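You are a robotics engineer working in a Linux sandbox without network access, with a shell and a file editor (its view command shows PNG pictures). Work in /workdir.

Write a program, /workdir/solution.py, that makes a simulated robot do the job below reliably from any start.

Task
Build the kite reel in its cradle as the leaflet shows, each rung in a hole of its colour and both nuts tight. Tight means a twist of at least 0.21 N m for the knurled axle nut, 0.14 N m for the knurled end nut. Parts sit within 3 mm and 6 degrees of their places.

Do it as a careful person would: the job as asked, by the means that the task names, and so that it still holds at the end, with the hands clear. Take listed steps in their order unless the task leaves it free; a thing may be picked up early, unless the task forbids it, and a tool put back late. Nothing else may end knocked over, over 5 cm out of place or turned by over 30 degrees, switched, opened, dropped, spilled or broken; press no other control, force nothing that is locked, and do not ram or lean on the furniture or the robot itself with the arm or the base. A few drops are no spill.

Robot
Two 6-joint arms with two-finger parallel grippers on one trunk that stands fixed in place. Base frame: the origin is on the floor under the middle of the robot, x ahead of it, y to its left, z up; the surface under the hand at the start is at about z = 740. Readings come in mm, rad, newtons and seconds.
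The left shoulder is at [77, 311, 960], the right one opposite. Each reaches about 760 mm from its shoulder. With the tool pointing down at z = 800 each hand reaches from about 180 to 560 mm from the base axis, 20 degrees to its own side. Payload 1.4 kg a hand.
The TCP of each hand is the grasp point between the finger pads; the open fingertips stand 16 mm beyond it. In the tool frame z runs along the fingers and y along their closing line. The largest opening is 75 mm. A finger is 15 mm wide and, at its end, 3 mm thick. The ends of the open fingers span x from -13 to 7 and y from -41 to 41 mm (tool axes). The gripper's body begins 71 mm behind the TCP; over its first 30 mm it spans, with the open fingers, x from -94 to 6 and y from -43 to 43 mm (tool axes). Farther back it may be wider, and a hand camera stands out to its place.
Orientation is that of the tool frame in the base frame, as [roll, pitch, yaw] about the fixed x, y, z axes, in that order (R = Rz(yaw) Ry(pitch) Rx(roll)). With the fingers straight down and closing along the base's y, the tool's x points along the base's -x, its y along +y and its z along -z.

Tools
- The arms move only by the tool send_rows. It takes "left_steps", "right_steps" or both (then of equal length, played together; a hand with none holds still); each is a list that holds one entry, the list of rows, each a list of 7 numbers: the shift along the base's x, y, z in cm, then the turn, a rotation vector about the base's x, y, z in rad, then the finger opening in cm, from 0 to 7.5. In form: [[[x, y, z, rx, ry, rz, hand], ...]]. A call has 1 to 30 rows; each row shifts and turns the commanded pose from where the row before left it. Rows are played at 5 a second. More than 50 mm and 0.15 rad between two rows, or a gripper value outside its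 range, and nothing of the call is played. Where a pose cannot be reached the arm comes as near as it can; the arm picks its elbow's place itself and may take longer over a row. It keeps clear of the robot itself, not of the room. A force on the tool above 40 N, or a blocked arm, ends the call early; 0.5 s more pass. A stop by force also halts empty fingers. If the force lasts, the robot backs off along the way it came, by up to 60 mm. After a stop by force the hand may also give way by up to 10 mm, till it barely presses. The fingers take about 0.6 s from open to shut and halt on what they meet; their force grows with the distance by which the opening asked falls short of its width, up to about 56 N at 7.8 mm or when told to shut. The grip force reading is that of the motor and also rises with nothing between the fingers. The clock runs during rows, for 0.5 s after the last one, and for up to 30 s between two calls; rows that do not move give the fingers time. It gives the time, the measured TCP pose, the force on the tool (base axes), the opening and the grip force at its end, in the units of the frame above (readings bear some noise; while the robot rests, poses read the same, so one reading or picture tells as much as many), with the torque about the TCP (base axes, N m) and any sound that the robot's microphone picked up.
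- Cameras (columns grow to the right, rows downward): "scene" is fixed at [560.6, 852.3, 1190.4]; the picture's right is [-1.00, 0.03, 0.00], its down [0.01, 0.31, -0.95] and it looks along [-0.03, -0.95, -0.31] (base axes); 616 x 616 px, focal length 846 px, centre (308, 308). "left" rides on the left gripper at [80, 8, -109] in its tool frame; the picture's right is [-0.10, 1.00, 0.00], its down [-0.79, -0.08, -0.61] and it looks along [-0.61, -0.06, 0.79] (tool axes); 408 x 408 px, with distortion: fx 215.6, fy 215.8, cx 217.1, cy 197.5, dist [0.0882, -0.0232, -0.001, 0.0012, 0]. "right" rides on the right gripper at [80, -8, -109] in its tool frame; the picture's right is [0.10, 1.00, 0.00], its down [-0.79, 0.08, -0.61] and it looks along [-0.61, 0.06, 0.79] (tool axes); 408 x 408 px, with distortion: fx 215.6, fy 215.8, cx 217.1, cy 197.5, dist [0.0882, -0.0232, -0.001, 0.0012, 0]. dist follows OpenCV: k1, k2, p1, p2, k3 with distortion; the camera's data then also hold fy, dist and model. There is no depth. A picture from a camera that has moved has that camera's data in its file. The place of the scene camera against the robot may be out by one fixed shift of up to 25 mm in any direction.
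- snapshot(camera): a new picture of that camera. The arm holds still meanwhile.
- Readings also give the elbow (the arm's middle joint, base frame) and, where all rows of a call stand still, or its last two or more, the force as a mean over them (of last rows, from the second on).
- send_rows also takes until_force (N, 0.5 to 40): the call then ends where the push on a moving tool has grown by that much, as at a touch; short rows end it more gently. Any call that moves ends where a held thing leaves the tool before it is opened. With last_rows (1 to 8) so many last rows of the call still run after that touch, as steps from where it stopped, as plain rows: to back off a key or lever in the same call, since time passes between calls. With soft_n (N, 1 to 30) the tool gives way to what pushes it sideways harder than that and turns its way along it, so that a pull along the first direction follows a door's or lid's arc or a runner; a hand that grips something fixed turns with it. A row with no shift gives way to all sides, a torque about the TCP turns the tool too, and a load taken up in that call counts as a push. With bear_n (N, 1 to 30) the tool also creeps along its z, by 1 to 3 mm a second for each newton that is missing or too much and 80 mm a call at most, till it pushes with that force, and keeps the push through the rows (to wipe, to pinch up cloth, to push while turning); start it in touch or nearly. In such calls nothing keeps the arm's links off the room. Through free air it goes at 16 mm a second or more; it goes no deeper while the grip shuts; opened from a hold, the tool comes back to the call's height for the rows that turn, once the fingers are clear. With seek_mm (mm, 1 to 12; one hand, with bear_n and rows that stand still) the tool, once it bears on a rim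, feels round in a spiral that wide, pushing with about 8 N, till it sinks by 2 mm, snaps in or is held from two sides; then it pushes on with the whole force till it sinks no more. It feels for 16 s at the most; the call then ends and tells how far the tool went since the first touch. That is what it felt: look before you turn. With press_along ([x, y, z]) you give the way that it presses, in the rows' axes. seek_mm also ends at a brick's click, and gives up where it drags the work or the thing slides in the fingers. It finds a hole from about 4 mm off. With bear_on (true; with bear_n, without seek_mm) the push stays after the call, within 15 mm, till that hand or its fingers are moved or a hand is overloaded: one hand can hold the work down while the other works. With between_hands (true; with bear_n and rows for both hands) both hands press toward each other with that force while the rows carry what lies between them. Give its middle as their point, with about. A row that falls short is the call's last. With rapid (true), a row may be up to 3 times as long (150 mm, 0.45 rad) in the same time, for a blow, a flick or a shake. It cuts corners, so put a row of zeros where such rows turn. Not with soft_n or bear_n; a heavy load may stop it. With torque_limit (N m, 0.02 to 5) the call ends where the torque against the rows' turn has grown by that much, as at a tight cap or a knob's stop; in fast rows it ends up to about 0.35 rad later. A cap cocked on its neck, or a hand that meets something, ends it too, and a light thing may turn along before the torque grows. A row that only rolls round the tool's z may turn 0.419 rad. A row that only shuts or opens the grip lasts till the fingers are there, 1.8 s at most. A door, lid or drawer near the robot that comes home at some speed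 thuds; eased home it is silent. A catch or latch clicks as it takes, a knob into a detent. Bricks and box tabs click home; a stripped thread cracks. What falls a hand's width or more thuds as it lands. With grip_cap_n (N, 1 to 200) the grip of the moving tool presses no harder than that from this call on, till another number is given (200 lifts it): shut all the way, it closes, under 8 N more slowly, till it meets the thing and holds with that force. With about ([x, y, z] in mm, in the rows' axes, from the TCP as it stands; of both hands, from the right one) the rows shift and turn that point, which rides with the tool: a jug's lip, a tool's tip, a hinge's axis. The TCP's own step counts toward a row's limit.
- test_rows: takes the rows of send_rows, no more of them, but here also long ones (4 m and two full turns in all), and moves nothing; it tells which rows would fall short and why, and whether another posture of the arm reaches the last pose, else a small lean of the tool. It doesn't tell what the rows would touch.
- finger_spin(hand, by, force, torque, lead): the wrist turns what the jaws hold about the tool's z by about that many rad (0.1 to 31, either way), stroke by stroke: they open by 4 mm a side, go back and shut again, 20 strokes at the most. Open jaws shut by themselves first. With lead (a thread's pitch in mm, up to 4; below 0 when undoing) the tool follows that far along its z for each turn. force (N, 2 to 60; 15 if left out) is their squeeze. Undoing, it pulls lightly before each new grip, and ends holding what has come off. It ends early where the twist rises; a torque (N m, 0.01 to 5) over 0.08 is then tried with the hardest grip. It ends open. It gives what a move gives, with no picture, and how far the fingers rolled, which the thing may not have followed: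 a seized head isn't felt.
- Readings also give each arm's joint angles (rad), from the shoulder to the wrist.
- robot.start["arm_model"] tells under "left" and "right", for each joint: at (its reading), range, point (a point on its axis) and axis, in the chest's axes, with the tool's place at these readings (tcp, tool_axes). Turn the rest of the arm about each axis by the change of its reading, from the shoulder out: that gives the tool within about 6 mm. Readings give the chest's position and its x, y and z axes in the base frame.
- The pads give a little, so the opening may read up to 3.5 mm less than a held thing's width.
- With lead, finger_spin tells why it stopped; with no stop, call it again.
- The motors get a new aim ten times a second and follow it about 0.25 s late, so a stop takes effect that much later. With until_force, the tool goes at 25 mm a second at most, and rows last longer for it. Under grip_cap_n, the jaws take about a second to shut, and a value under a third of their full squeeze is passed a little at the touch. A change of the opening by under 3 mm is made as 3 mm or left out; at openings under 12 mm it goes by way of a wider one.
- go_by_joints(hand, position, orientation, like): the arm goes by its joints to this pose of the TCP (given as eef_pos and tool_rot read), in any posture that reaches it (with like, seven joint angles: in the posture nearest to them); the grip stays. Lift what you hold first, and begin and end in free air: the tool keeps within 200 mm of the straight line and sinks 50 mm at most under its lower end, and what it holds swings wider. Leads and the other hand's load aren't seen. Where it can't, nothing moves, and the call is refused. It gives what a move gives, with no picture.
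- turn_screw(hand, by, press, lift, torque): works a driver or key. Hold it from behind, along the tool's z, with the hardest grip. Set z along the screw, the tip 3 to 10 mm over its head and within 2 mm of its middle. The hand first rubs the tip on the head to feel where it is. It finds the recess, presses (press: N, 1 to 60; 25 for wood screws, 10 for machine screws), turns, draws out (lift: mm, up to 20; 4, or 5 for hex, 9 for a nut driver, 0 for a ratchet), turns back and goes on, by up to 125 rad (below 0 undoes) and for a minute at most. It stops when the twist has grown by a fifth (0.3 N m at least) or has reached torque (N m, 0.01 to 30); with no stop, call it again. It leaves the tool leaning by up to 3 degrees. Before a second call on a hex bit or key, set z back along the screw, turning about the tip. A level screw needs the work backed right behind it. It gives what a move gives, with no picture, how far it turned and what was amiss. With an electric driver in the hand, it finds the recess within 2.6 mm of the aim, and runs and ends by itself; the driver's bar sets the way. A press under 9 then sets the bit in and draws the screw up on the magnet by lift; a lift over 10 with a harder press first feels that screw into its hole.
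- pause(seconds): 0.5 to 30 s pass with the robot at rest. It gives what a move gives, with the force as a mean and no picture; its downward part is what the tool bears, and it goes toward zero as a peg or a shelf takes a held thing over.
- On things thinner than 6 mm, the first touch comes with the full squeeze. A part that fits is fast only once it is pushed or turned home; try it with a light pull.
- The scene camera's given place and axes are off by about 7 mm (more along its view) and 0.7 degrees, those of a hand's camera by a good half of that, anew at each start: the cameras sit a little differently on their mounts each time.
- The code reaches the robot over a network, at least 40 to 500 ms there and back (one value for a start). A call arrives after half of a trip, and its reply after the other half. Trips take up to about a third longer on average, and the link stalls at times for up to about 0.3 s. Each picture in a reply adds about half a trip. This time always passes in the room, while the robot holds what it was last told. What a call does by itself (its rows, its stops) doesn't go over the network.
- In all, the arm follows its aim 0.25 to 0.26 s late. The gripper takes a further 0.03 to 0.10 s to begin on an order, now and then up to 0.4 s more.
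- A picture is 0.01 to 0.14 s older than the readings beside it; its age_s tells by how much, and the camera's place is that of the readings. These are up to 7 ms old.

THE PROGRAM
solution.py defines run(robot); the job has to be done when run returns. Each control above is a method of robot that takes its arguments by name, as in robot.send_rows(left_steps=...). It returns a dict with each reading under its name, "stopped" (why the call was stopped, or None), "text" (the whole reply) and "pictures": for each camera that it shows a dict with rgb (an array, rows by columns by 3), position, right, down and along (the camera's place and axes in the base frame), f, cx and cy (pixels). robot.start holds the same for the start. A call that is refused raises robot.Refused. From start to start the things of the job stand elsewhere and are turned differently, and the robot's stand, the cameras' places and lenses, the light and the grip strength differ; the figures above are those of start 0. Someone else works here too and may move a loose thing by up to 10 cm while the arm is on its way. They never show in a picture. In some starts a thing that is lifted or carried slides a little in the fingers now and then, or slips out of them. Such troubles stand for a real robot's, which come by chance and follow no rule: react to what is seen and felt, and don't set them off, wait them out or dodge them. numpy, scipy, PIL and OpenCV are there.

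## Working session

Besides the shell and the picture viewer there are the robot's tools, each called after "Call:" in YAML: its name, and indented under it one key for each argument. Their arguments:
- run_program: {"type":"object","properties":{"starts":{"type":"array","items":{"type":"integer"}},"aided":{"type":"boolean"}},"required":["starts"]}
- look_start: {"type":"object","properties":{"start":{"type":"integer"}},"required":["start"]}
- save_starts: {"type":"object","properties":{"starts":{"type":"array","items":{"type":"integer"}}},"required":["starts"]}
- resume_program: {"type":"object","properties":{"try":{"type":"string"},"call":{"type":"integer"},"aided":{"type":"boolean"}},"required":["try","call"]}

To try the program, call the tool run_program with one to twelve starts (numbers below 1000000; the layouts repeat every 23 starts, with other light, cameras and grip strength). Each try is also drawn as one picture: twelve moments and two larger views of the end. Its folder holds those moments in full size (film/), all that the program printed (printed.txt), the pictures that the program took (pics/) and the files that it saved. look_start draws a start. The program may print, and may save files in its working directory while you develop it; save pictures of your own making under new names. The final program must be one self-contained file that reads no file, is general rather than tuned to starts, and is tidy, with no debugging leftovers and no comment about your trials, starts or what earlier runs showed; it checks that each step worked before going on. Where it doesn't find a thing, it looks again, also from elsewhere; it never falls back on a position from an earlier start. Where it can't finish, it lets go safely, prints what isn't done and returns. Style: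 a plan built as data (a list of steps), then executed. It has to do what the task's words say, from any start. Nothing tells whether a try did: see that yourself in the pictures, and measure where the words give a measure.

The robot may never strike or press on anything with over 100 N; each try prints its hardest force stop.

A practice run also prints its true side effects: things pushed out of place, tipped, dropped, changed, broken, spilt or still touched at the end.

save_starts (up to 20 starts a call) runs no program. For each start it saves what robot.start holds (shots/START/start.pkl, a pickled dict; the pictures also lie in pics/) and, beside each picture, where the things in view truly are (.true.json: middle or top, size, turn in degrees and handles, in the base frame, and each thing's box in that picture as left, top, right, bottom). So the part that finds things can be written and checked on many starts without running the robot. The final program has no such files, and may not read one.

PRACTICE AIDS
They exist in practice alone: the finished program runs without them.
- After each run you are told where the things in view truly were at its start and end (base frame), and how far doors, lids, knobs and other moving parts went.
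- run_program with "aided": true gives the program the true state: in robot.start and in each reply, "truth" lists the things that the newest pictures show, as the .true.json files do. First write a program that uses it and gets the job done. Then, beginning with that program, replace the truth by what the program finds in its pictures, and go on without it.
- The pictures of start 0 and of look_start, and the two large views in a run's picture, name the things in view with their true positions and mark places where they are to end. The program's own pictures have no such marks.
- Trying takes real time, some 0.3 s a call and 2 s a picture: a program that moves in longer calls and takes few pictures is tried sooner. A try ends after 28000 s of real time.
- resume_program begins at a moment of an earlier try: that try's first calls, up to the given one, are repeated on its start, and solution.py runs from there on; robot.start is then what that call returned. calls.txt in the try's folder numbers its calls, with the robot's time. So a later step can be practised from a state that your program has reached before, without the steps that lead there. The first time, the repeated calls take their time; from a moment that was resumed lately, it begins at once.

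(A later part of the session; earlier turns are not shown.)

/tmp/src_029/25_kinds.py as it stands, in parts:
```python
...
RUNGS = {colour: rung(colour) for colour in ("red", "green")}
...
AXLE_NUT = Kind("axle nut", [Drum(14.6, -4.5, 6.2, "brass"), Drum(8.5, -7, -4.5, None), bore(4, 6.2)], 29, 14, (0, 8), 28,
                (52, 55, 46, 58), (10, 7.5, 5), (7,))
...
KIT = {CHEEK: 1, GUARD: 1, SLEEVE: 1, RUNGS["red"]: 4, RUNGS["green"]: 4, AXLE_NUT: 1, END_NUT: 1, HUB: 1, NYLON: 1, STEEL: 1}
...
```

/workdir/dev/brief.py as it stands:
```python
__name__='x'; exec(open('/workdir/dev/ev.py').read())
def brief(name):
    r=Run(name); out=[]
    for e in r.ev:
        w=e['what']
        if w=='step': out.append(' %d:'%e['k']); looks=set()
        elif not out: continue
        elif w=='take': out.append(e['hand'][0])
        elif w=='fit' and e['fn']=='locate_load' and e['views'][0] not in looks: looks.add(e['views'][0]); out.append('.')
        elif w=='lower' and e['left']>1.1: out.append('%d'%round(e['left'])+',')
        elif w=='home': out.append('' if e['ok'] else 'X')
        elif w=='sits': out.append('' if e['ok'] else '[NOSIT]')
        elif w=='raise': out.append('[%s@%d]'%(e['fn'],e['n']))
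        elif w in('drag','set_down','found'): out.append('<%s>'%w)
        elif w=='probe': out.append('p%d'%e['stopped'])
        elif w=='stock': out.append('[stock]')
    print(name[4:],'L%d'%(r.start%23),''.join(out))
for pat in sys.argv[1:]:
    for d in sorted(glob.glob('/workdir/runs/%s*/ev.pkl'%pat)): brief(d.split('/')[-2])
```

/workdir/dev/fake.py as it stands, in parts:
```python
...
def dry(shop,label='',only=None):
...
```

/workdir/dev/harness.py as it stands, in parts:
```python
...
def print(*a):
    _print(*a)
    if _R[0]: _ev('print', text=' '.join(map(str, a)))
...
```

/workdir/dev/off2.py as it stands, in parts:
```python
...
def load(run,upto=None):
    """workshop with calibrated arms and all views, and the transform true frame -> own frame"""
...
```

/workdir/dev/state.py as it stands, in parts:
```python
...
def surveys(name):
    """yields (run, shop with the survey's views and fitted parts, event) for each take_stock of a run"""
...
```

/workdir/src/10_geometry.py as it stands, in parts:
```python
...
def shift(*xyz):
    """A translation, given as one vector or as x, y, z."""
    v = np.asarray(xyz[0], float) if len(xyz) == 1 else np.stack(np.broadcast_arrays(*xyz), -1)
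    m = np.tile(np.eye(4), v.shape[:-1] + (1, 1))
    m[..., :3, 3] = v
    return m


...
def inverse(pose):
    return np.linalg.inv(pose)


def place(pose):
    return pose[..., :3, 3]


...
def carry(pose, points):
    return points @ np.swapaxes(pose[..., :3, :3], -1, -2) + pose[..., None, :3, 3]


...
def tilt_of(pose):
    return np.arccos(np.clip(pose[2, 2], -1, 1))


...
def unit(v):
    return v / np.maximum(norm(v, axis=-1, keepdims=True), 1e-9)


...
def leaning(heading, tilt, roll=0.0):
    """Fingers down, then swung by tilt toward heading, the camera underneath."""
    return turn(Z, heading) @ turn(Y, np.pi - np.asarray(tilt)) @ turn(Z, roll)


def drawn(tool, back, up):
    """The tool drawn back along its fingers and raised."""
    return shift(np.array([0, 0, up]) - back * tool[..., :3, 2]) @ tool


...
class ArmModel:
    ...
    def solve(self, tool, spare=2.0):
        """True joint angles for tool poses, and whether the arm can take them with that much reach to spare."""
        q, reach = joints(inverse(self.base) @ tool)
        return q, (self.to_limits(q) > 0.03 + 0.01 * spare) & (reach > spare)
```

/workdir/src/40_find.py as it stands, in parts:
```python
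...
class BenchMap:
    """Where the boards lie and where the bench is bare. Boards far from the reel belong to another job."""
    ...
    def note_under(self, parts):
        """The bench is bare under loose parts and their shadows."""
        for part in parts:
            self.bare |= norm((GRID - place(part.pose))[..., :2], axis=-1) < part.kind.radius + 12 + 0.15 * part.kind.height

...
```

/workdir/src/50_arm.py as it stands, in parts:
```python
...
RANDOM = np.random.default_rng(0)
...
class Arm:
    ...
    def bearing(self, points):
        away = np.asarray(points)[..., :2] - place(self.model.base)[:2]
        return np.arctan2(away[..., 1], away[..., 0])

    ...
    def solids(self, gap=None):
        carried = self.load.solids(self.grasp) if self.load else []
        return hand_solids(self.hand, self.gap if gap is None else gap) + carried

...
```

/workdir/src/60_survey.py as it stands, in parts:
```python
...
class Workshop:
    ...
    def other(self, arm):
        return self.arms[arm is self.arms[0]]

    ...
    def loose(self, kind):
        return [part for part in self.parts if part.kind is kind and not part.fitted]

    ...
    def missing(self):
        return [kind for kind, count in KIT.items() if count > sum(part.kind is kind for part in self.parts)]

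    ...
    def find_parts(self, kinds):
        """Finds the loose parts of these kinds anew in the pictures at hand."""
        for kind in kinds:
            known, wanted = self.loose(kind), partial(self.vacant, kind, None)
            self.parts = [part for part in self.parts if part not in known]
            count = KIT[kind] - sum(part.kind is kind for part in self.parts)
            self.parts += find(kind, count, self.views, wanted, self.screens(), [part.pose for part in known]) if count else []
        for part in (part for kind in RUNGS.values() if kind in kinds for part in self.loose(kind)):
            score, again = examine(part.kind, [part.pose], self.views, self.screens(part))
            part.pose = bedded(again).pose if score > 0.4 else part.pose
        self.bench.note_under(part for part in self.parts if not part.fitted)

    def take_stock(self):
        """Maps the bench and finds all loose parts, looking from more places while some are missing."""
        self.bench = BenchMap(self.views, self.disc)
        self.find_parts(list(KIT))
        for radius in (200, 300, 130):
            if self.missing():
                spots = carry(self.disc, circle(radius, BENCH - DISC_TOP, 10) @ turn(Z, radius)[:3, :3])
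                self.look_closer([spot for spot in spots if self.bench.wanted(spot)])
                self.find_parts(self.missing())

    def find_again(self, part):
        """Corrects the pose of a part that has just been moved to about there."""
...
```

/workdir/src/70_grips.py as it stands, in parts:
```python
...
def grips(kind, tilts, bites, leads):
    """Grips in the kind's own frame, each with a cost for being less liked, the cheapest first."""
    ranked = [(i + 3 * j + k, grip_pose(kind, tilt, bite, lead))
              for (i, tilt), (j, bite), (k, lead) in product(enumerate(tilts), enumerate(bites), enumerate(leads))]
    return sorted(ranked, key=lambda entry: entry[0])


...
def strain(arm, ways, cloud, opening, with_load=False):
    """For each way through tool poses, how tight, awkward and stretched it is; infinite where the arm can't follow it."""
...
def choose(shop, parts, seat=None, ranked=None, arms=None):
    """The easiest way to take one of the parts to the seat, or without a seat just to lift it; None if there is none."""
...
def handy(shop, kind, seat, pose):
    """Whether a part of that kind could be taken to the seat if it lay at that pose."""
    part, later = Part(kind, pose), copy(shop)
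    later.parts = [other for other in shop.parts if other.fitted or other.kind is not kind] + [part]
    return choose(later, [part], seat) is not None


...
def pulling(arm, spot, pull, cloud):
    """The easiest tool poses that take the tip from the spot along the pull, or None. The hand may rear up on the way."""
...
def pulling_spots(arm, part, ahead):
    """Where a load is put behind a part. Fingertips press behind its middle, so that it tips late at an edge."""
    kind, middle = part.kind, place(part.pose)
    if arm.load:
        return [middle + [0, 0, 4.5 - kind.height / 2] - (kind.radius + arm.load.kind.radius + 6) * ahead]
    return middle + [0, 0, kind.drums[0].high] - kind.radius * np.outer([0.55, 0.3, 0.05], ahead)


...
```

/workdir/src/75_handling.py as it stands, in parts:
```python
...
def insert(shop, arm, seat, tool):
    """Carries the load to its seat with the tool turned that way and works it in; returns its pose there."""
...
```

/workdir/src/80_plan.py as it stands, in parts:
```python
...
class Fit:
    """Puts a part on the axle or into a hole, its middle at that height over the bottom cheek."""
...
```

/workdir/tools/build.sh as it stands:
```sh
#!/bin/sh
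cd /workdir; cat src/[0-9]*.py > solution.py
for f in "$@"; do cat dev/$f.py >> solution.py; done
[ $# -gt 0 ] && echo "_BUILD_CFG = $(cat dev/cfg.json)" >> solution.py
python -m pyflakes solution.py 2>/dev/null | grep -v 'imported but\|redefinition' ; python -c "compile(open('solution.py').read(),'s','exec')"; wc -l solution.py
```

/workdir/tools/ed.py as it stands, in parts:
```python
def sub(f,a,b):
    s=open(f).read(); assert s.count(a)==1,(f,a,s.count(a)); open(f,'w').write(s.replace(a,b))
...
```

View /tmp/m.png

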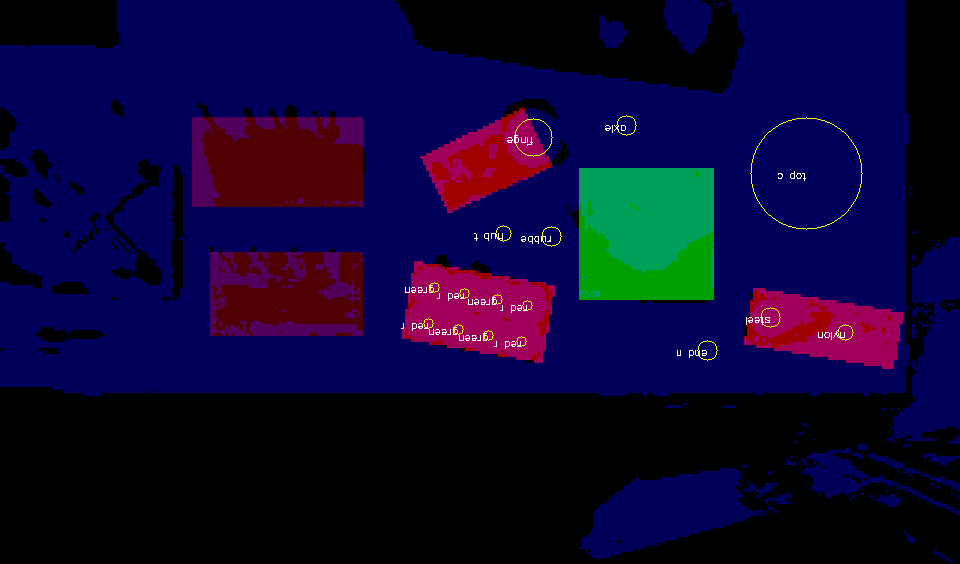

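View /workdir/runs/028_start109/film/00_0s.png

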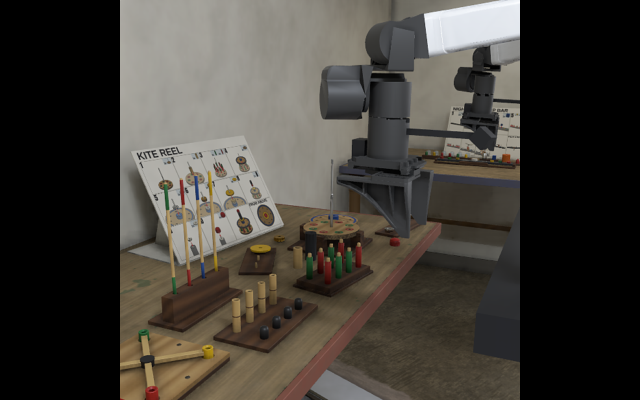

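```bash
cd /workdir && cat > /tmp/b2.py <<'E'
import sys; __file__='x'; exec(open('/workdir/dev/fake.py').read())
r,shop,e=next(surveys('028_start109')); shop.bench=BenchMap(shop.views,shop.disc); shop.bench.note_under(shop.parts)
nut=shop.loose(AXLE_NUT)[0]; middle=place(nut.pose)
seat=Fit(AXLE_NUT,90.3).seat(shop.disc)
# where can it be lifted
t=time.time()
for x in range(780,735,-15):
    print(x,''.join('#' if handy(shop,AXLE_NUT,None,shift(x,y,747)) else '.' for y in range(-60,-250,-20)),flush=True)
print(time.time()-t)
def touching(arm, spot, ahead):
    spans = ((-40, 40), (50, 90), (-112, 112))
    sway, tilt, roll = (rad(RANDOM.uniform(*span, 12000)) for span in spans)
    tools = leaning(arm.bearing(spot) + sway, tilt, roll)
    held = tools @ arm.grasp
    slope = held[:, :3, 2] / held[:, 2:3, 2]
    sunk = held[:, 2, 3] - carry(held, np.vstack([solid.corners for solid in arm.load.solids(np.eye(4))]))[..., 2].min(1)
    feet = place(held) - slope * (sunk[:, None] - 6) - [0, 0, 6]
    return (shift(spot - feet) @ tools)[(slope @ ahead < 0.47) & (norm(slope, axis=1) < LIM)]
for LIM in (1.4,2.5):
  for arm in shop.arms:
    for kind in (RUNGS['red'],):
      for tilt in (5,15,25,35,45,55):
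        ch=choose(shop,shop.loose(kind),None,grips(kind,(tilt,),(14,),(11,7,4)),[arm])
        if not ch: print(arm.hand,tilt,'no grip'); continue
        later,h=copy(shop),copy(arm); h.load,h.grasp,h.gap=ch.part,inverse(ch.grip),kind.width; later.arms=[h,shop.other(arm)]
        cloud=later.cloud(h,nut); out=[]
        for pull in ([-30,-140,0],[-15,-70,0],[0,-80,0],[-25,60,0]):
            pull=np.array(pull,float); spot=pulling_spots(h,nut,unit(pull))[0]
            tools=touching(h,spot,unit(pull)); n=np.isfinite(strain(h,np.stack([tools,drawn(tools,0,20)],-3),cloud,0,True)).sum()
            w=pulling(h,spot,pull,cloud); out.append((int(n),w is not None and (np.degrees(tilt_of(w[0]@h.grasp)).round(),h.model.solve(w[0])[0].round(2).tolist())))
        print(LIM,arm.hand,kind.name,tilt,out,flush=True)
E
timeout 550 python /tmp/b2.py
```

```text
780 ..........
765 ......####
750 ......####
5.211410999298096
right 5 no grip
right 15 no grip
1.4 right red rung 25 [(0, False), (0, False), (0, False), (73, False)]
1.4 right red rung 35 [(0, False), (0, False), (4, False), (83, False)]
1.4 right red rung 45 [(0, False), (0, False), (0, False), (59, False)]
1.4 right red rung 55 [(0, False), (0, False), (0, False), (62, False)]
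1.4 left red rung 5 [(0, False), (0, False), (0, False), (0, False)]
1.4 left red rung 15 [(0, False), (0, False), (0, False), (0, False)]
1.4 left red rung 25 [(0, False), (0, False), (19, False), (0, False)]
1.4 left red rung 35 [(0, False), (0, False), (2, False), (0, False)]
1.4 left red rung 45 [(3, False), (5, False), (0, False), (0, False)]
1.4 left red rung 55 [(2, False), (0, False), (7, False), (0, False)]
right 5 no grip
right 15 no grip
2.5 right red rung 25 [(0, False), (0, False), (0, False), (130, False)]
2.5 right red rung 35 [(0, False), (0, False), (1, False), (96, False)]
2.5 right red rung 45 [(0, False), (0, False), (0, False), (72, False)]
2.5 right red rung 55 [(0, False), (0, False), (0, False), (40, False)]
2.5 left red rung 5 [(1, False), (0, False), (3, False), (0, False)]
2.5 left red rung 15 [(3, False), (3, False), (53, False), (0, False)]
2.5 left red rung 25 [(1, False), (2, False), (80, False), (0, False)]
2.5 left red rung 35 [(5, False), (2, False), (9, False), (0, False)]
2.5 left red rung 45 [(7, False), (5, False), (6, False), (0, False)]
2.5 left red rung 55 [(3, False), (3, False), (10, False), (0, False)]
```

```bash
cd /workdir && sh tools/build.sh harness && rm -rf /tmp/src_030 && cp -r src /tmp/src_030
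```

```text
2351 solution.py
```

Call:
run_program:
  starts: [135,136,137,138,139,140,141,144,145,148,149,157]

```text
start 135: the simulator could not run this start; take another

start 136: the program ran to its end; ended at 1813 s after 773 calls; force stops 0; side effects: none; picture: runs/030_start136/film.png
truly, at the start (base frame, mm): red rung middle [496.0, 182.0, 782.0], turned -107.0 degrees; green rung middle [484.0, 142.0, 782.0], turned -107.0 degrees; red rung middle [460.0, 62.0, 782.0], turned -107.0 degrees; green rung middle [518.0, 88.0, 782.0], turned -107.0 degrees; red rung middle [530.0, 128.0, 782.0], turned -107.0 degrees; green rung middle [472.0, 102.0, 782.0], turned -107.0 degrees; red rung middle [506.0, 48.0, 782.0], turned -107.0 degrees; green rung middle [542.0, 169.0, 782.0], turned -107.0 degrees; top cheek middle [658.0, -314.0, 752.0], turned 96.0 degrees; hub tube middle [729.0, -115.0, 765.0], turned 173.0 degrees; steel washer middle [486.0, -257.0, 757.0], turned -92.0 degrees; finger guard middle [638.0, 67.0, 757.0], turned -92.0 degrees; rubber sleeve middle [725.0, 185.0, 775.0], turned -137.0 degrees; nylon washer middle [483.0, -357.0, 757.0], turned -92.0 degrees; knurled axle nut middle [423.0, -107.0, 747.0], turned 172.0 degrees; knurled end nut middle [541.0, -210.0, 749.0], turned -149.0 degrees
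truly, at the end (base frame, mm): red rung middle [570.0, -152.0, 817.0], turned -144.0 degrees; green rung middle [607.0, -64.0, 817.0], turned -143.0 degrees; red rung middle [622.0, -100.0, 817.0], turned -75.0 degrees; green rung middle [533.0, -64.0, 817.0], turned -116.0 degrees; red rung middle [518.0, -101.0, 817.0], turned -141.0 degrees; red rung middle [570.0, -49.0, 817.0], turned -155.0 degrees; green rung middle [534.0, -137.0, 817.0], turned -125.0 degrees; top cheek middle [570.0, -101.0, 853.0], turned 90.0 degrees; hub tube middle [570.0, -100.0, 817.0], turned 155.0 degrees; steel washer middle [570.0, -101.0, 867.0], turned -67.0 degrees; finger guard middle [570.0, -101.0, 885.0], turned -93.0 degrees; rubber sleeve middle [570.0, -100.0, 923.0], turned -157.0 degrees; nylon washer middle [570.0, -100.0, 960.0], turned -38.0 degrees; knurled axle nut middle [570.0, -100.0, 876.0], turned 138.0 degrees; knurled end nut middle [570.0, -100.0, 973.0], turned 151.0 degrees; end cap middle [462.0, 402.0, 759.0], turned -90.0 degrees
Backing off, as the nylon washer does not go in.
The reel is built.
calls 773 cpu 180 last step 17

start 137: the program ran to its end; ended at 1843 s after 687 calls; force stops 0; side effects: none; picture: runs/030_start137/film.png
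truly, at the start (base frame, mm): red rung middle [420.0, 329.0, 782.0], turned -84.0 degrees; green rung middle [424.0, 288.0, 782.0], turned -84.0 degrees; red rung middle [434.0, 204.0, 782.0], turned -84.0 degrees; green rung middle [477.0, 251.0, 782.0], turned -84.0 degrees; red rung middle [472.0, 293.0, 782.0], turned -84.0 degrees; green rung middle [429.0, 246.0, 782.0], turned -84.0 degrees; red rung middle [482.0, 210.0, 782.0], turned -84.0 degrees; green rung middle [467.0, 335.0, 782.0], turned -84.0 degrees; top cheek middle [690.0, -195.0, 752.0], turned -95.0 degrees; hub tube middle [730.0, 134.0, 765.0], turned 168.0 degrees; steel washer middle [500.0, -89.0, 757.0], turned -91.0 degrees; finger guard middle [623.0, 267.0, 757.0], turned -80.0 degrees; rubber sleeve middle [709.0, 337.0, 775.0], turned 8.0 degrees; nylon washer middle [499.0, -189.0, 757.0], turned -91.0 degrees; knurled axle nut middle [618.0, -76.0, 747.0], turned 98.0 degrees; knurled end nut middle [412.0, -196.0, 749.0], turned -91.0 degrees
truly, at the end (base frame, mm): red rung middle [519.0, 51.0, 817.0], turned -94.0 degrees; green rung middle [606.0, 12.0, 817.0], turned -61.0 degrees; red rung middle [569.0, -2.0, 817.0], turned -110.0 degrees; green rung middle [533.0, 14.0, 817.0], turned -111.0 degrees; top cheek middle [571.0, 49.0, 853.0], turned -92.0 degrees; hub tube middle [571.0, 50.0, 817.0], turned 154.0 degrees; steel washer middle [571.0, 50.0, 867.0], turned -76.0 degrees; finger guard middle [571.0, 50.0, 885.0], turned -58.0 degrees; rubber sleeve middle [571.0, 50.0, 923.0], turned -29.0 degrees; nylon washer middle [571.0, 50.0, 960.0], turned -53.0 degrees; knurled axle nut middle [570.0, 50.0, 876.0], turned 49.0 degrees; knurled end nut middle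 [570.0, 50.0, 973.0], turned -52.0 degrees; end cap middle [462.0, 464.0, 759.0], turned -90.0 degrees; end cap middle [462.0, 508.0, 759.0], turned -90.0 degrees; rung stand middle [451.0, 268.0, 748.0], turned -84.0 degrees; spacer tube middle [518.0, 464.0, 778.0], turned -90.0 degrees
The reel is built.
calls 687 cpu 160 last step 17

start 138: the simulator could not run this start; take another

start 139: the program ran to its end; ended at 1694 s after 717 calls; force stops 0; side effects: none; picture: runs/030_start139/film.png
truly, at the start (base frame, mm): red rung middle [487.0, 267.0, 782.0], turned -84.0 degrees; green rung middle [492.0, 225.0, 782.0], turned -84.0 degrees; red rung middle [501.0, 141.0, 782.0], turned -84.0 degrees; green rung middle [544.0, 188.0, 782.0], turned -84.0 degrees; red rung middle [539.0, 230.0, 782.0], turned -84.0 degrees; green rung middle [496.0, 183.0, 782.0], turned -84.0 degrees; red rung middle [548.0, 146.0, 782.0], turned -84.0 degrees; green rung middle [535.0, 272.0, 782.0], turned -84.0 degrees; top cheek middle [729.0, -206.0, 752.0], turned -176.0 degrees; hub tube middle [522.0, 349.0, 765.0], turned -115.0 degrees; steel washer middle [559.0, -148.0, 757.0], turned -106.0 degrees; finger guard middle [702.0, 149.0, 757.0], turned -79.0 degrees; rubber sleeve middle [622.0, 340.0, 775.0], turned 38.0 degrees; nylon washer middle [531.0, -244.0, 757.0], turned -106.0 degrees; knurled axle nut middle [741.0, -347.0, 747.0], turned -50.0 degrees; knurled end nut middle [452.0, -10.0, 749.0], turned -11.0 degrees
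truly, at the end (base frame, mm): red rung middle [622.0, 52.0, 817.0], turned -102.0 degrees; green rung middle [658.0, 36.0, 817.0], turned -139.0 degrees; red rung middle [672.0, -1.0, 817.0], turned -62.0 degrees; green rung middle [583.0, -36.0, 817.0], turned -95.0 degrees; red rung middle [569.0, 2.0, 817.0], turned -113.0 degrees; red rung middle [619.0, -52.0, 817.0], turned -91.0 degrees; green rung middle [585.0, 38.0, 817.0], turned -118.0 degrees; top cheek middle [621.0, 0.0, 853.0], turned 178.0 degrees; hub tube middle [621.0, 1.0, 817.0], turned -174.0 degrees; steel washer middle [620.0, 0.0, 867.0], turned -107.0 degrees; finger guard middle [620.0, 1.0, 885.0], turned -67.0 degrees; rubber sleeve middle [620.0, 0.0, 923.0], turned -1.0 degrees; nylon washer middle [620.0, 0.0, 960.0], turned -77.0 degrees; knurled axle nut middle [621.0, 0.0, 876.0], turned -35.0 degrees; knurled end nut middle [621.0, 0.0, 973.0], turned -24.0 degrees; end cap middle [512.0, 414.0, 759.0], turned -90.0 degrees
The reel is built.
calls 717 cpu 159 last step 17

start 140: the simulator could not run this start; take another

start 141: the program ran to its end; ended at 1856 s after 690 calls; force stops 0; side effects: none; picture: runs/030_start141/film.png
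truly, at the start (base frame, mm): red rung middle [481.0, 275.0, 782.0], turned -88.0 degrees; green rung middle [482.0, 233.0, 782.0], turned -88.0 degrees; red rung middle [485.0, 149.0, 782.0], turned -88.0 degrees; green rung middle [531.0, 193.0, 782.0], turned -88.0 degrees; red rung middle [530.0, 235.0, 782.0], turned -88.0 degrees; green rung middle [483.0, 191.0, 782.0], turned -88.0 degrees; red rung middle [533.0, 151.0, 782.0], turned -88.0 degrees; green rung middle [529.0, 276.0, 782.0], turned -88.0 degrees; top cheek middle [644.0, -226.0, 752.0], turned -108.0 degrees; hub tube middle [579.0, 343.0, 765.0], turned 64.0 degrees; steel washer middle [462.0, -168.0, 757.0], turned -85.0 degrees; finger guard middle [686.0, 147.0, 757.0], turned -97.0 degrees; rubber sleeve middle [401.0, 278.0, 775.0], turned 60.0 degrees; nylon washer middle [471.0, -267.0, 757.0], turned -85.0 degrees; knurled axle nut middle [706.0, 36.0, 747.0], turned 2.0 degrees; knurled end nut middle [434.0, -43.0, 749.0], turned 9.0 degrees
truly, at the end (base frame, mm): green rung middle [608.0, 37.0, 817.0], turned -141.0 degrees; red rung middle [571.0, 53.0, 817.0], turned -131.0 degrees; red rung middle [519.0, 1.0, 817.0], turned -103.0 degrees; green rung middle [534.0, 38.0, 817.0], turned -109.0 degrees; top cheek middle [571.0, 1.0, 853.0], turned -135.0 degrees; hub tube middle [571.0, 0.0, 817.0], turned 26.0 degrees; steel washer middle [570.0, 1.0, 867.0], turned -75.0 degrees; finger guard middle [570.0, 1.0, 885.0], turned -80.0 degrees; rubber sleeve middle [571.0, 1.0, 923.0], turned 31.0 degrees; nylon washer middle [570.0, 1.0, 960.0], turned -54.0 degrees; knurled axle nut middle [571.0, 1.0, 876.0], turned -8.0 degrees; knurled end nut middle [571.0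, 1.0, 973.0], turned 7.0 degrees; end cap middle [462.0, 414.0, 759.0], turned -90.0 degrees; end cap middle [462.0, 458.0, 759.0], turned -90.0 degrees; end cap middle [462.0, 502.0, 759.0], turned -90.0 degrees; spacer tube middle [518.0, 414.0, 778.0], turned -90.0 degrees
The reel is built.
calls 690 cpu 163 last step 17

start 144: the program ran to its end; ended at 1898 s after 739 calls; force stops 0; side effects: none; picture: runs/030_start144/film.png
truly, at the start (base frame, mm): red rung middle [465.0, 157.0, 782.0], turned -83.0 degrees; green rung middle [470.0, 115.0, 782.0], turned -83.0 degrees; red rung middle [480.0, 32.0, 782.0], turned -83.0 degrees; green rung middle [523.0, 79.0, 782.0], turned -83.0 degrees; red rung middle [518.0, 121.0, 782.0], turned -83.0 degrees; green rung middle [475.0, 73.0, 782.0], turned -83.0 degrees; red rung middle [528.0, 37.0, 782.0], turned -83.0 degrees; green rung middle [513.0, 162.0, 782.0], turned -83.0 degrees; top cheek middle [673.0, -378.0, 752.0], turned -8.0 degrees; hub tube middle [700.0, -16.0, 765.0], turned -28.0 degrees; steel washer middle [489.0, -286.0, 757.0], turned -87.0 degrees; finger guard middle [632.0, 39.0, 757.0], turned -90.0 degrees; rubber sleeve middle [422.0, -197.0, 775.0], turned 167.0 degrees; nylon washer middle [495.0, -386.0, 757.0], turned -87.0 degrees; knurled axle nut middle [451.0, -331.0, 752.0], turned 103.0 degrees; knurled end nut middle [398.0, -265.0, 749.0], turned -154.0 degrees
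truly, at the end (base frame, mm): red rung middle [570.0, -202.0, 817.0], turned -124.0 degrees; green rung middle [606.0, -113.0, 817.0], turned -127.0 degrees; red rung middle [621.0, -149.0, 817.0], turned -40.0 degrees; green rung middle [532.0, -113.0, 817.0], turned -105.0 degrees; red rung middle [517.0, -150.0, 817.0], turned -115.0 degrees; green rung middle [606.0, -186.0, 817.0], turned -81.0 degrees; green rung middle [533.0, -187.0, 817.0], turned -89.0 degrees; top cheek middle [569.0, -150.0, 853.0], turned 45.0 degrees; hub tube middle [569.0, -150.0, 817.0], turned -2.0 degrees; steel washer middle [569.0, -149.0, 867.0], turned -105.0 degrees; finger guard middle [569.0, -150.0, 885.0], turned -109.0 degrees; rubber sleeve middle [569.0, -149.0, 923.0], turned 164.0 degrees; nylon washer middle [569.0, -150.0, 960.0], turned -74.0 degrees; knurled axle nut middle [569.0, -150.0, 876.0], turned -8.0 degrees; knurled end nut middle [569.0, -150.0, 973.0], turned -155.0 degrees; end cap middle [462.0, 396.0, 759.0], turned -90.0 degrees
Backing off, as the steel washer has swung in the fingers.
The reel is built.
calls 739 cpu 170 last step 17

start 145: the program ran to its end; ended at 1933 s after 689 calls; force stops 0; side effects: none; picture: runs/030_start145/film.png
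truly, at the start (base frame, mm): red rung middle [454.0, 353.0, 782.0], turned -102.0 degrees; green rung middle [445.0, 312.0, 782.0], turned -102.0 degrees; red rung middle [427.0, 230.0, 782.0], turned -102.0 degrees; green rung middle [483.0, 261.0, 782.0], turned -102.0 degrees; red rung middle [492.0, 302.0, 782.0], turned -102.0 degrees; green rung middle [436.0, 271.0, 782.0], turned -102.0 degrees; red rung middle [474.0, 220.0, 782.0], turned -102.0 degrees; green rung middle [501.0, 343.0, 782.0], turned -102.0 degrees; top cheek middle [681.0, -154.0, 752.0], turned -98.0 degrees; hub tube middle [712.0, 125.0, 765.0], turned 72.0 degrees; steel washer middle [481.0, -115.0, 757.0], turned -93.0 degrees; finger guard middle [625.0, 255.0, 757.0], turned -91.0 degrees; rubber sleeve middle [758.0, 342.0, 775.0], turned -146.0 degrees; nylon washer middle [477.0, -215.0, 757.0], turned -93.0 degrees; knurled axle nut middle [561.0, -264.0, 747.0], turned -16.0 degrees; knurled end nut middle [377.0, -191.0, 749.0], turned 109.0 degrees
truly, at the end (base frame, mm): red rung middle [572.0, 102.0, 817.0], turned -130.0 degrees; red rung middle [623.0, 48.0, 817.0], turned 172.0 degrees; green rung middle [535.0, 88.0, 817.0], turned -141.0 degrees; red rung middle [519.0, 51.0, 817.0], turned -136.0 degrees; green rung middle [609.0, 85.0, 817.0], turned -153.0 degrees; green rung middle [533.0, 14.0, 817.0], turned -131.0 degrees; top cheek middle [571.0, 50.0, 853.0], turned -92.0 degrees; hub tube middle [571.0, 50.0, 817.0], turned 63.0 degrees; steel washer middle [571.0, 50.0, 867.0], turned -80.0 degrees; finger guard middle [571.0, 50.0, 885.0], turned -159.0 degrees; rubber sleeve middle [570.0, 50.0, 923.0], turned -176.0 degrees; nylon washer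 middle [571.0, 50.0, 960.0], turned -64.0 degrees; knurled axle nut middle [571.0, 50.0, 876.0], turned -2.0 degrees; knurled end nut middle [571.0, 50.0, 973.0], turned 151.0 degrees; end cap middle [462.0, 464.0, 759.0], turned -90.0 degrees; end cap middle [462.0, 508.0, 759.0], turned -90.0 degrees
The reel is built.
calls 689 cpu 162 last step 17

start 148: the program ran to its end; ended at 2087 s after 826 calls; force stops 0; side effects: none; picture: runs/030_start148/film.png
truly, at the start (base frame, mm): red rung middle [475.0, 263.0, 782.0], turned -80.0 degrees; green rung middle [482.0, 221.0, 782.0], turned -80.0 degrees; red rung middle [496.0, 138.0, 782.0], turned -80.0 degrees; green rung middle [537.0, 188.0, 782.0], turned -80.0 degrees; red rung middle [530.0, 229.0, 782.0], turned -80.0 degrees; green rung middle [489.0, 180.0, 782.0], turned -80.0 degrees; red rung middle [544.0, 146.0, 782.0], turned -80.0 degrees; green rung middle [523.0, 271.0, 782.0], turned -80.0 degrees; top cheek middle [707.0, -251.0, 752.0], turned 69.0 degrees; hub tube middle [768.0, 139.0, 765.0], turned 67.0 degrees; steel washer middle [550.0, -153.0, 757.0], turned -92.0 degrees; finger guard middle [653.0, 154.0, 757.0], turned -106.0 degrees; rubber sleeve middle [615.0, 344.0, 775.0], turned -55.0 degrees; nylon washer middle [546.0, -253.0, 757.0], turned -92.0 degrees; knurled axle nut middle [453.0, -213.0, 747.0], turned 102.0 degrees; knurled end nut middle [575.0, -289.0, 757.0], turned -81.0 degrees
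truly, at the end (base frame, mm): red rung middle [620.0, -52.0, 817.0], turned -101.0 degrees; green rung middle [657.0, -37.0, 817.0], turned -50.0 degrees; red rung middle [569.0, 1.0, 817.0], turned -104.0 degrees; green rung middle [583.0, -36.0, 817.0], turned -112.0 degrees; top cheek middle [621.0, 0.0, 853.0], turned 44.0 degrees; hub tube middle [620.0, 1.0, 817.0], turned 47.0 degrees; steel washer middle [620.0, 0.0, 867.0], turned -75.0 degrees; finger guard middle [620.0, 0.0, 885.0], turned -74.0 degrees; rubber sleeve middle [621.0, 0.0, 923.0], turned -102.0 degrees; nylon washer middle [620.0, 0.0, 960.0], turned -61.0 degrees; knurled axle nut middle [621.0, 0.0, 876.0], turned 106.0 degrees; knurled end nut middle [621.0, 0.0, 973.0], turned -45.0 degrees; end cap middle [512.0, 414.0, 759.0], turned -90.0 degrees; spacer tube middle [568.0, 414.0, 778.0], turned -90.0 degrees; spacer tube middle [568.0, 458.0, 778.0], turned -90.0 degrees; parts board middle [540.0, 480.0, 752.0], turned -90.0 degrees
The reel is built.
calls 826 cpu 158 last step 17

start 149: the program ran to its end; ended at 2212 s after 848 calls; force stops 0; side effects: none; picture: runs/030_start149/film.png
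truly, at the start (base frame, mm): red rung middle [549.0, 361.0, 782.0], turned -111.0 degrees; green rung middle [535.0, 321.0, 782.0], turned -111.0 degrees; red rung middle [505.0, 243.0, 782.0], turned -111.0 degrees; green rung middle [565.0, 265.0, 782.0], turned -111.0 degrees; red rung middle [580.0, 304.0, 782.0], turned -111.0 degrees; green rung middle [520.0, 282.0, 782.0], turned -111.0 degrees; red rung middle [550.0, 226.0, 782.0], turned -111.0 degrees; green rung middle [594.0, 344.0, 782.0], turned -111.0 degrees; top cheek middle [709.0, -192.0, 752.0], turned 87.0 degrees; hub tube middle [721.0, 265.0, 773.0], turned -96.0 degrees; steel washer middle [526.0, -82.0, 757.0], turned -104.0 degrees; finger guard middle [740.0, 197.0, 757.0], turned -91.0 degrees; rubber sleeve middle [471.0, 93.0, 775.0], turned -117.0 degrees; nylon washer middle [502.0, -179.0, 757.0], turned -104.0 degrees; knurled axle nut middle [749.0, -50.0, 747.0], turned 48.0 degrees; knurled end nut middle [468.0, -136.0, 755.0], turned -66.0 degrees
truly, at the end (base frame, mm): red rung middle [622.0, 102.0, 817.0], turned -140.0 degrees; green rung middle [585.0, 88.0, 817.0], turned -129.0 degrees; red rung middle [569.0, 52.0, 817.0], turned -122.0 degrees; red rung middle [619.0, -2.0, 817.0], turned -100.0 degrees; green rung middle [583.0, 15.0, 817.0], turned -120.0 degrees; top cheek middle [620.0, 50.0, 853.0], turned 88.0 degrees; hub tube middle [620.0, 50.0, 817.0], turned -162.0 degrees; steel washer middle [620.0, 50.0, 867.0], turned -74.0 degrees; finger guard middle [620.0, 51.0, 885.0], turned -129.0 degrees; rubber sleeve middle [620.0, 51.0, 923.0], turned -103.0 degrees; nylon washer middle [620.0, 51.0, 960.0], turned -104.0 degrees; knurled axle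 nut middle [620.0, 51.0, 876.0], turned 26.0 degrees; knurled end nut middle [620.0, 51.0, 973.0], turned 19.0 degrees; end cap middle [512.0, 464.0, 759.0], turned -90.0 degrees; end cap middle [512.0, 508.0, 759.0], turned -90.0 degrees; spacer tube middle [568.0, 464.0, 778.0], turned -90.0 degrees
Could not gather the far parts yet: the axle nut is no longer where it was.
The reel is built.
calls 848 cpu 213 last step 17

start 157: the program ran to its end; ended at 1680 s after 708 calls; force stops 0; side effects: none; picture: runs/030_start157/film.png
truly, at the start (base frame, mm): red rung middle [487.0, 327.0, 782.0], turned -113.0 degrees; green rung middle [471.0, 288.0, 782.0], turned -113.0 degrees; red rung middle [438.0, 211.0, 782.0], turned -113.0 degrees; green rung middle [499.0, 231.0, 782.0], turned -113.0 degrees; red rung middle [515.0, 270.0, 782.0], turned -113.0 degrees; green rung middle [454.0, 250.0, 782.0], turned -113.0 degrees; red rung middle [482.0, 192.0, 782.0], turned -113.0 degrees; green rung middle [531.0, 308.0, 782.0], turned -113.0 degrees; top cheek middle [642.0, -232.0, 752.0], turned -19.0 degrees; hub tube middle [731.0, 274.0, 765.0], turned 22.0 degrees; steel washer middle [485.0, -145.0, 757.0], turned -90.0 degrees; finger guard middle [640.0, 166.0, 757.0], turned -86.0 degrees; rubber sleeve middle [698.0, 19.0, 775.0], turned -51.0 degrees; nylon washer middle [485.0, -245.0, 757.0], turned -90.0 degrees; knurled axle nut middle [438.0, -64.0, 747.0], turned -156.0 degrees; knurled end nut middle [438.0, -151.0, 754.0], turned -87.0 degrees
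truly, at the end (base frame, mm): red rung middle [568.0, 51.0, 817.0], turned -141.0 degrees; red rung middle [622.0, 1.0, 817.0], turned 179.0 degrees; green rung middle [532.0, 35.0, 817.0], turned -126.0 degrees; red rung middle [517.0, -2.0, 817.0], turned -144.0 degrees; green rung middle [605.0, 37.0, 817.0], turned -155.0 degrees; red rung middle [571.0, -53.0, 817.0], turned -137.0 degrees; green rung middle [534.0, -38.0, 817.0], turned -138.0 degrees; top cheek middle [570.0, -1.0, 853.0], turned -43.0 degrees; hub tube middle [569.0, 0.0, 817.0], turned 16.0 degrees; steel washer middle [570.0, -1.0, 867.0], turned -89.0 degrees; finger guard middle [569.0, -1.0, 885.0], turned -128.0 degrees; rubber sleeve middle [569.0, -1.0, 923.0], turned -16.0 degrees; nylon washer middle [569.0, -1.0, 960.0], turned -45.0 degrees; knurled axle nut middle [569.0, -1.0, 876.0], turned -169.0 degrees; knurled end nut middle [569.0, -1.0, 973.0], turned -32.0 degrees; spacer tube middle [518.0, 414.0, 778.0], turned -90.0 degrees
The reel is built.
calls 708 cpu 177 last step 17
```

```bash
cd /workdir && python dev/brief.py 030; for d in runs/*; do s=${d##*start}; l=$((s%23)); if [ $l = 0 -o $l = 2 -o $l = 20 ]; then echo $d L$l $(ls $d | wc -l) $(tail -n 2 $d/printed.txt 2>/dev/null | tr '\n' ' ' | cut -c1-100); fi; done | tail -20
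```

```text
start136 L21  -1: 0:r.85,80, 1:r.. 2:l..4,. 3:r.. 4:r.. 5:r.5,. 6:r.4,. 7:l.. 8:r... 9:r.31,7, 10:r. 11:r. 12: 13:r. 14:l..51,36,22,7,1,1, 15:r.9,8,8,X..9,9,10,X..10,11,11,X.11,10,10,X.10,11,10,X[insert@666].. 16:r.. 17:
start137 L22  -1: 0:l. 1:l.. 2:l.. 3:r.4,. 4:l.. 5:r.4,. 6:r.. 7:l.4,. 8:l.. 9:r.131,126,36,32,13,8,1,X8, 10:l. 11:r. 12: 13:l.. 14:l. 15:r..[NOSIT] 16:l. 17:
start139 L1  -1: 0:l.114, 1:r.5,. 2:r.. 3:l.4,3,. 4:r.. 5:l.5,6,. 6:r.. 7:l.. 8:l.. 9:r. 10:r.. 11:r..1, 12: 13:l.81, 14:l. 15:r. 16:r.. 17:
start141 L3  -1: 0:l. 1:l... 2:r.. 3:l.. 4:r.. 5:l.4,. 6:l..4,. 7:l.. 8:r.4,. 9:r..126,38,31,8,3, 10:r.100,10,5,1, 11:l. 12: 13:l. 14:r. 15:r. 16:r.. 17:
start144 L6  -1:r<set_down><found> 0:r. 1:r... 2:l.5,. 3:r.. 4:r.5,. 5:r.5,. 6:r.. 7:r.. 8:r.. 9:r. 10:r.[insert@410]..109,108,108,X.105,11,9, 11:r. 12: 13:r.. 14:r.. 15:r..10, 16:r.. 17:
start145 L7  -1: 0:l. 1:l.5,. 2:l.4,. 3:r.4,. 4:l.4,. 5:r.5,. 6:l.3,. 7:l.. 8:l.. 9:r.36, 10:l. 11:r. 12: 13:l.87,85, 14:l.34,2, 15:l..[NOSIT] 16:l.. 17:
start148 L10  -1: 0:l.176,86,82,63,15,1, 1:l..4,. 2:r.5,. 3:l.. 4:r.4,. 5:l.5,. 6:l.4,. 7:l.. 8:r.5,. 9:r..35,7,3,3,X3,3,2,X9,4,5,X9,5,4,X7,4,4,X8,4,3,X.36,7, 10:r.. 11:l.. 12: 13:l.. 14:l.85, 15:r.12,13,11,X. 16:r.. 17:
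start149 L11  -1:r[drag@81][bring_near@81]<set_down>[stock]r<drag><found><set_down><found> 0:l.. 1:l..4,. 2:l..5,. 3:l.4,. 4:l.. 5:l.. 6:l.4,. 7:l.. 8:l.. 9:r..35,8, 10:l.6, 11:r..2, 12: 13:l..81,51,36,21,7,3, 14:l.. 15:l..[NOSIT] 16:l.... 17:
start157 L19  -1: 0:l. 1:l.. 2:l.4,. 3:r.5,6,. 4:l.5,. 5:r.5,5,. 6:r.. 7:l..5,4,. 8:l.. 9:r.38, 10:r.10,10, 11:r.. 12: 13:l. 14:l.83, 15:r.. 16:l... 17:
runs/007_start0 L0 7
runs/007_start20 L20 7
runs/020_start23 L0 8 calls 62 cpu 8 True
runs/020_start25 L2 8 calls 63 cpu 7 True
runs/024_start46 L0 9 Stopped, as no steel washer is to be seen. Not done: fit the steel washer; fit the axle nut; tighten
runs/027_start71 L2 9 The reel is built. calls 838 cpu 96 last step 17
runs/027_start89 L20 9 The reel is built. calls 774 cpu 67 last step 17
runs/028_start112 L20 9 The reel is built. calls 1009 cpu 181 last step 17
runs/028_start92 L0 9 The reel is built. calls 833 cpu 179 last step 17
runs/028_start94 L2 9 The reel is built. calls 889 cpu 227 last step 17
runs/030_start135 L20 3
runs/030_start138 L0 3
runs/030_start140 L2 3
```

```bash
cd /workdir && ls -la runs/030_start135 runs/030_start138 runs/030_start140; for s in 135 138 140; do ls runs/030_start$s/pics | wc -l; ls runs/030_start$s/pics | tail -3; wc -l runs/030_start$s/calls.txt 2>/dev/null; done; ls -la --time-style=full-iso runs/030_start*/printed.txt; df -h /workdir /tmp | cat; free -m
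```

```text
runs/030_start135:
total 132
drwxr-xr-x   4 agent agent   4096 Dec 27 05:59 .
drwxr-xr-x 104 agent agent   4096 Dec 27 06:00 ..
drwxr-xr-x   2 agent agent   4096 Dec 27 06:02 .link
drwxr-xr-x   2 agent agent   4096 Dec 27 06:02 pics
-rw-r--r--   1 agent agent      0 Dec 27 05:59 printed.txt
-rw-r--r--   1 agent agent 115268 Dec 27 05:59 solution.py

runs/030_start138:
total 132
drwxr-xr-x   4 agent agent   4096 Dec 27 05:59 .
drwxr-xr-x 104 agent agent   4096 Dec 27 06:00 ..
drwxr-xr-x   2 agent agent   4096 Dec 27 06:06 .link
drwxr-xr-x   2 agent agent   4096 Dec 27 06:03 pics
-rw-r--r--   1 agent agent      0 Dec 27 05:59 printed.txt
-rw-r--r--   1 agent agent 115268 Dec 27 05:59 solution.py

runs/030_start140:
total 132
drwxr-xr-x   4 agent agent   4096 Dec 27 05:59 .
drwxr-xr-x 104 agent agent   4096 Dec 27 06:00 ..
drwxr-xr-x   2 agent agent   4096 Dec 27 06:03 .link
drwxr-xr-x   2 agent agent   4096 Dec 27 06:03 pics
-rw-r--r--   1 agent agent      0 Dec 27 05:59 printed.txt
-rw-r--r--   1 agent agent 115268 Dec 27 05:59 solution.py
66
082_left.png
084_left.json
084_left.png
72
092_left.png
096_left.json
096_left.png
74
100_left.png
103_left.json
103_left.png
-rw-r--r-- 1 agent agent   0 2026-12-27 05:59:53.191296496 +0000 runs/030_start135/printed.txt
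-rw-r--r-- 1 agent agent  99 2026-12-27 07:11:53.981706424 +0000 runs/030_start136/printed.txt
-rw-r--r-- 1 agent agent  50 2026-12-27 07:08:41.889715051 +0000 runs/030_start137/printed.txt
-rw-r--r-- 1 agent agent   0 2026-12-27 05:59:20.631978461 +0000 runs/030_start138/printed.txt
-rw-r--r-- 1 agent agent  50 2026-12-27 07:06:08.161721955 +0000 runs/030_start139/printed.txt
-rw-r--r-- 1 agent agent   0 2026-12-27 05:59:20.528539246 +0000 runs/030_start140/printed.txt
-rw-r--r-- 1 agent agent  50 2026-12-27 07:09:05.257714002 +0000 runs/030_start141/printed.txt
-rw-r--r-- 1 agent agent 109 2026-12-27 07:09:58.541711609 +0000 runs/030_start144/printed.txt
-rw-r--r-- 1 agent agent  50 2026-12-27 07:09:29.505712913 +0000 runs/030_start145/printed.txt
-rw-r--r-- 1 agent agent  50 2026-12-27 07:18:02.277689885 +0000 runs/030_start148/printed.txt
-rw-r--r-- 1 agent agent 126 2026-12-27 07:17:11.197692179 +0000 runs/030_start149/printed.txt
-rw-r--r-- 1 agent agent  50 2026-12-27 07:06:13.201721728 +0000 runs/030_start157/printed.txt
Filesystem      Size  Used Avail Use% Mounted on
/dev/vda        252G  7.1G   75G   9% /
/dev/vda        252G  7.1G   75G   9% /
               total        used        free      shared  buff/cache   available
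Mem:            3984         378        3075          13         770        3606
Swap:              0           0           0
```

```bash
cd /workdir && for n in 028_start112 028_start92 028_start94; do cat > /tmp/b3.py <<'E'
import sys,resource; __file__='x'; exec(open('/workdir/dev/fake.py').read())
def rss(): return resource.getrusage(resource.RUSAGE_SELF).ru_maxrss//1024
name=sys.argv[1]
print('loaded',rss())
r,shop,e=next(surveys(name)); print('views',len(shop.views),rss())
shop.bench=BenchMap(shop.views,shop.disc); shop.bench.note_under(shop.parts); print('bench',rss())
shop.parts=[]; shop.find_parts(list(KIT)); print('find',rss())
dry(shop,name,[-1]); print('gather',rss())
E
python /tmp/b3.py $n; done
```

```text
loaded 166
views 32 338
bench 384
find 557
   drag finger guard left [-107.  -18.  -15.] [9. 2. 5.] None
   relay finger guard left [692. 152. 742.] [680. 284. 742.]
028_start112 -1:19 total 55 s 19 calls 3 pics cpu 13
gather 601
loaded 166
views 30 325
bench 369
find 533
028_start92 -1:0 total 0 s 0 calls 0 pics cpu 6
gather 570
loaded 166
views 33 342
bench 388
find 568
   drag finger guard left [-92. -10. -15.] [15.  2.  5.] None
   relay finger guard left [656.  44. 742.] [488. -52. 742.]
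   relay rubber sleeve right [ 761. -106.  775.] [ 668. -232.  775.]
028_start94 -1:32 total 86 s 32 calls 5 pics cpu 27
gather 615
```

```bash
cd /workdir && python - <<'E'
import sys; sys.path.insert(0,'tools')
from ed import *
sub('src/60_survey.py','''[part.pose for part in known]) if count else []
''','''[part.pose for part in known]) if count else []
            for view in self.views:
                view.paints.clear()
''')
sub('src/60_survey.py','''                self.find_parts(self.missing())
''','''                self.find_parts(self.missing())
        self.views = []
''')
E
sh tools/build.sh harness; sed -i 's/\[-1,0,1,9\]/[-1]/' /tmp/b3.py; python /tmp/b3.py 028_start94; cat dev/ev.py | head -70
```

```text
2354 solution.py
views 33 now 155 peak 156 t 2
bench now 176 peak 189 t 5
find now 155 peak 202 t 13
   drag finger guard left [-92. -10. -15.] [15.  2.  5.] None
   relay finger guard left [656.  44. 742.] [488. -52. 742.]
   relay rubber sleeve right [ 761. -106.  775.] [ 668. -232.  775.]
028_start94 -1:32 total 86 s 32 calls 5 pics cpu 27
gather now 155 peak 194 t 62
import glob,pickle,sys,time,os,json
for f in sorted(glob.glob('/workdir/src/[0-9]*.py')): exec(compile(open(f).read(),f,'exec'))
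np.set_printoptions(linewidth=220,suppress=True,precision=1)
from PIL import Image, ImageDraw
exec(open('/workdir/dev/layouts.py').read())
KN={k.name:k for k in KIT}
TN={'knurled axle nut':'axle nut','knurled end nut':'end nut'}
class Fake:
    def __init__(s,start): s.start=start
class Run:
    def __init__(s,name):
        d=glob.glob(f'/workdir/runs/{name}*')[0]; s.name=os.path.basename(d); s.start=int(s.name.split('start')[1].split('_')[0])
        s.log=pickle.load(open(d+'/log.pkl','rb')); s.ev=pickle.load(open(d+'/ev.pkl','rb')); s.ck=pickle.load(open(d+'/ckpt.pkl','rb'))
        s.st=s.ck[min(s.ck)][1]; s.disc=s.st['disc']; s.model={}
        for h,a in s.st['arms'].items():
            m=s.model[h]=ArmModel(h); m.read_mount,m.wood=a['mount'],a['wood']; m.set(a['errors'])
        s.vinfo={e['n']:e for e in s.ev if e['what']=='view'}
        lay=s.start%23; xy=[v[1] for v in LAYOUTS.values() if v[0]==lay][0]
        t=shift(xy[0],xy[1],DISC_TOP)@turn(Z,rad(-45) if lay==0 else 0); t=t@turn(Z,np.round(rotation_between(t,s.disc)[2]/(np.pi/2))*np.pi/2)
        s.G=s.disc@inverse(t)
    def view(s,n):
        i=s.vinfo[n]; p=dict(s.log[n][2]['pictures'][i['hand']]); p['rgb']=cv2.imdecode(p['rgb'],1)
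        v=View(p,s.model[i['hand']],i['hand'],i['gap'],i['slack']); v.rgb=p['rgb']; v.n=n; v.truth=s.log[n][2].get('truth') or []; return v
    def truth(s,ns,name,near):
        T=[t for n in ns for t in s.log[n][2].get('truth') or [] if TN.get(t['name'],t['name'])==name]
        if not T: return None
        t=min(T,key=lambda t:norm(carry(s.G,np.array([t['centre']],float))[0]-near)); return dict(t,at=carry(s.G,np.array([t['centre']],float))[0])
    def subjects(s,e,after=False):
        return [Subject({'rings':RINGS,'axle':AXLE,'?':SLEEVED_AXLE}.get(u['name']) or KN[u['name']].drums,u['pose' if after else 'before'],u['spread'] if np.ndim(u['spread'])==2 else np.diag(u['spread']),[Solid(c,f.astype(float)) for c,f in u['screens']],u.get('search',(9,))) for u in e['subjects']]
    def tool(s,n,h):
        while h+'_eef_pos' not in s.log[n][2]: n-=1
        r=s.log[n][2]; T=shift(r[h+'_eef_pos']); T[:3,:3]=Rotation.from_euler('xyz',r[h+'_tool_rot']).as_matrix(); m=s.model[h]; return m.tool(m.true_joints(T))
    def crops(s,e,half=60,size=300,subjects=None):
        S=subjects or s.subjects(e,True); ims=[]
        for n in e['views']:
            v=s.view(n); marks=[(v.project(carry(u.pose,Trace(v,u.drums,u.pose,[*u.screens,*(b for o in S if o is not u for b in o.solids)]).points)),c) for u,c in zip(S,[(255,0,255),(0,255,255)])]
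            ims.append(crop(v,v.project(place(S[0].pose)-[0,0,10]),half,marks,size,'%s %d'%(s.name[9:],n)))
        return ims
_SRC=open('/workdir/src/35_fit.py').read(); exec(_SRC[_SRC.index('def fit_poses'):]+"\n    for (i,k,trace),pixels in zip(traces,outlines(x)): vars(subjects[i]).setdefault('drawn',{})[k]=(pixels,trace.weight/(1+(trace.misfit(pixels)/0.9)**4))\n")
def drawn_crops(views,S,half=36,size=200,label=''):
    ims=[]
    for k,v in enumerate(views):
        marks=[]
        for u,c in zip(S,[(255,0,255),(0,255,255)]):
            if k in u.__dict__.get('drawn',{}): P,w=u.drawn[k]; marks+=[(P[w>0.4],c),(P[w<=0.4],(255,255,0))]
        ims.append(crop(v,v.project(place(S[0].pose)-[0,0,6]),half,marks,size,label+' %d'%v.n))
    return ims
def crop(v,centre,half,marks=(),size=300,label='',gamma=0.75):
    c=np.round(centre).astype(int); k=size/(2*half)
    im=Image.fromarray(v.rgb).crop((c[0]-half,c[1]-half,c[0]+half,c[1]+half)).resize((size,size),Image.BICUBIC).point(lambda x:int(255*(x/255)**gamma)); d=ImageDraw.Draw(im)
    for P,col in marks:
        for p in (np.reshape(P,(-1,2))+0.5-c+half)*k: d.rectangle([p[0]-.5,p[1]-.5,p[0]+.5,p[1]+.5],fill=col)
    d.text((2,2),label,fill=(255,255,0)); return im
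def sheet(ims,cols,out='/tmp/m.png'):
    w,h=ims[0].size; S=Image.new('RGB',(w*cols,h*((len(ims)+cols-1)//cols)))
    for i,m in enumerate(ims): S.paste(m,(w*(i%cols),h*(i//cols)))
    S.save(out)
def f1(v): return '('+','.join('%.1f'%x for x in v)+')'
def show(r,k0=0,k1=99,detail=True):
    k=-1; line=''
    for e in r.ev:
        w=e['what']
        if w=='step':
            k=e['k']
            if line: print(line)
            line='%d@%d %s:'%(k,e['n'],e['name'].replace('fit the ','')) if k0<=k<=k1 else ''
        if not k0<=k<=k1: continue
        if w=='fit':
            u=e['subjects'][0]; t=r.truth(e['views'],u['name'],place(u['pose']))
            if e['fn'] in('line_up','locate_load'):
```

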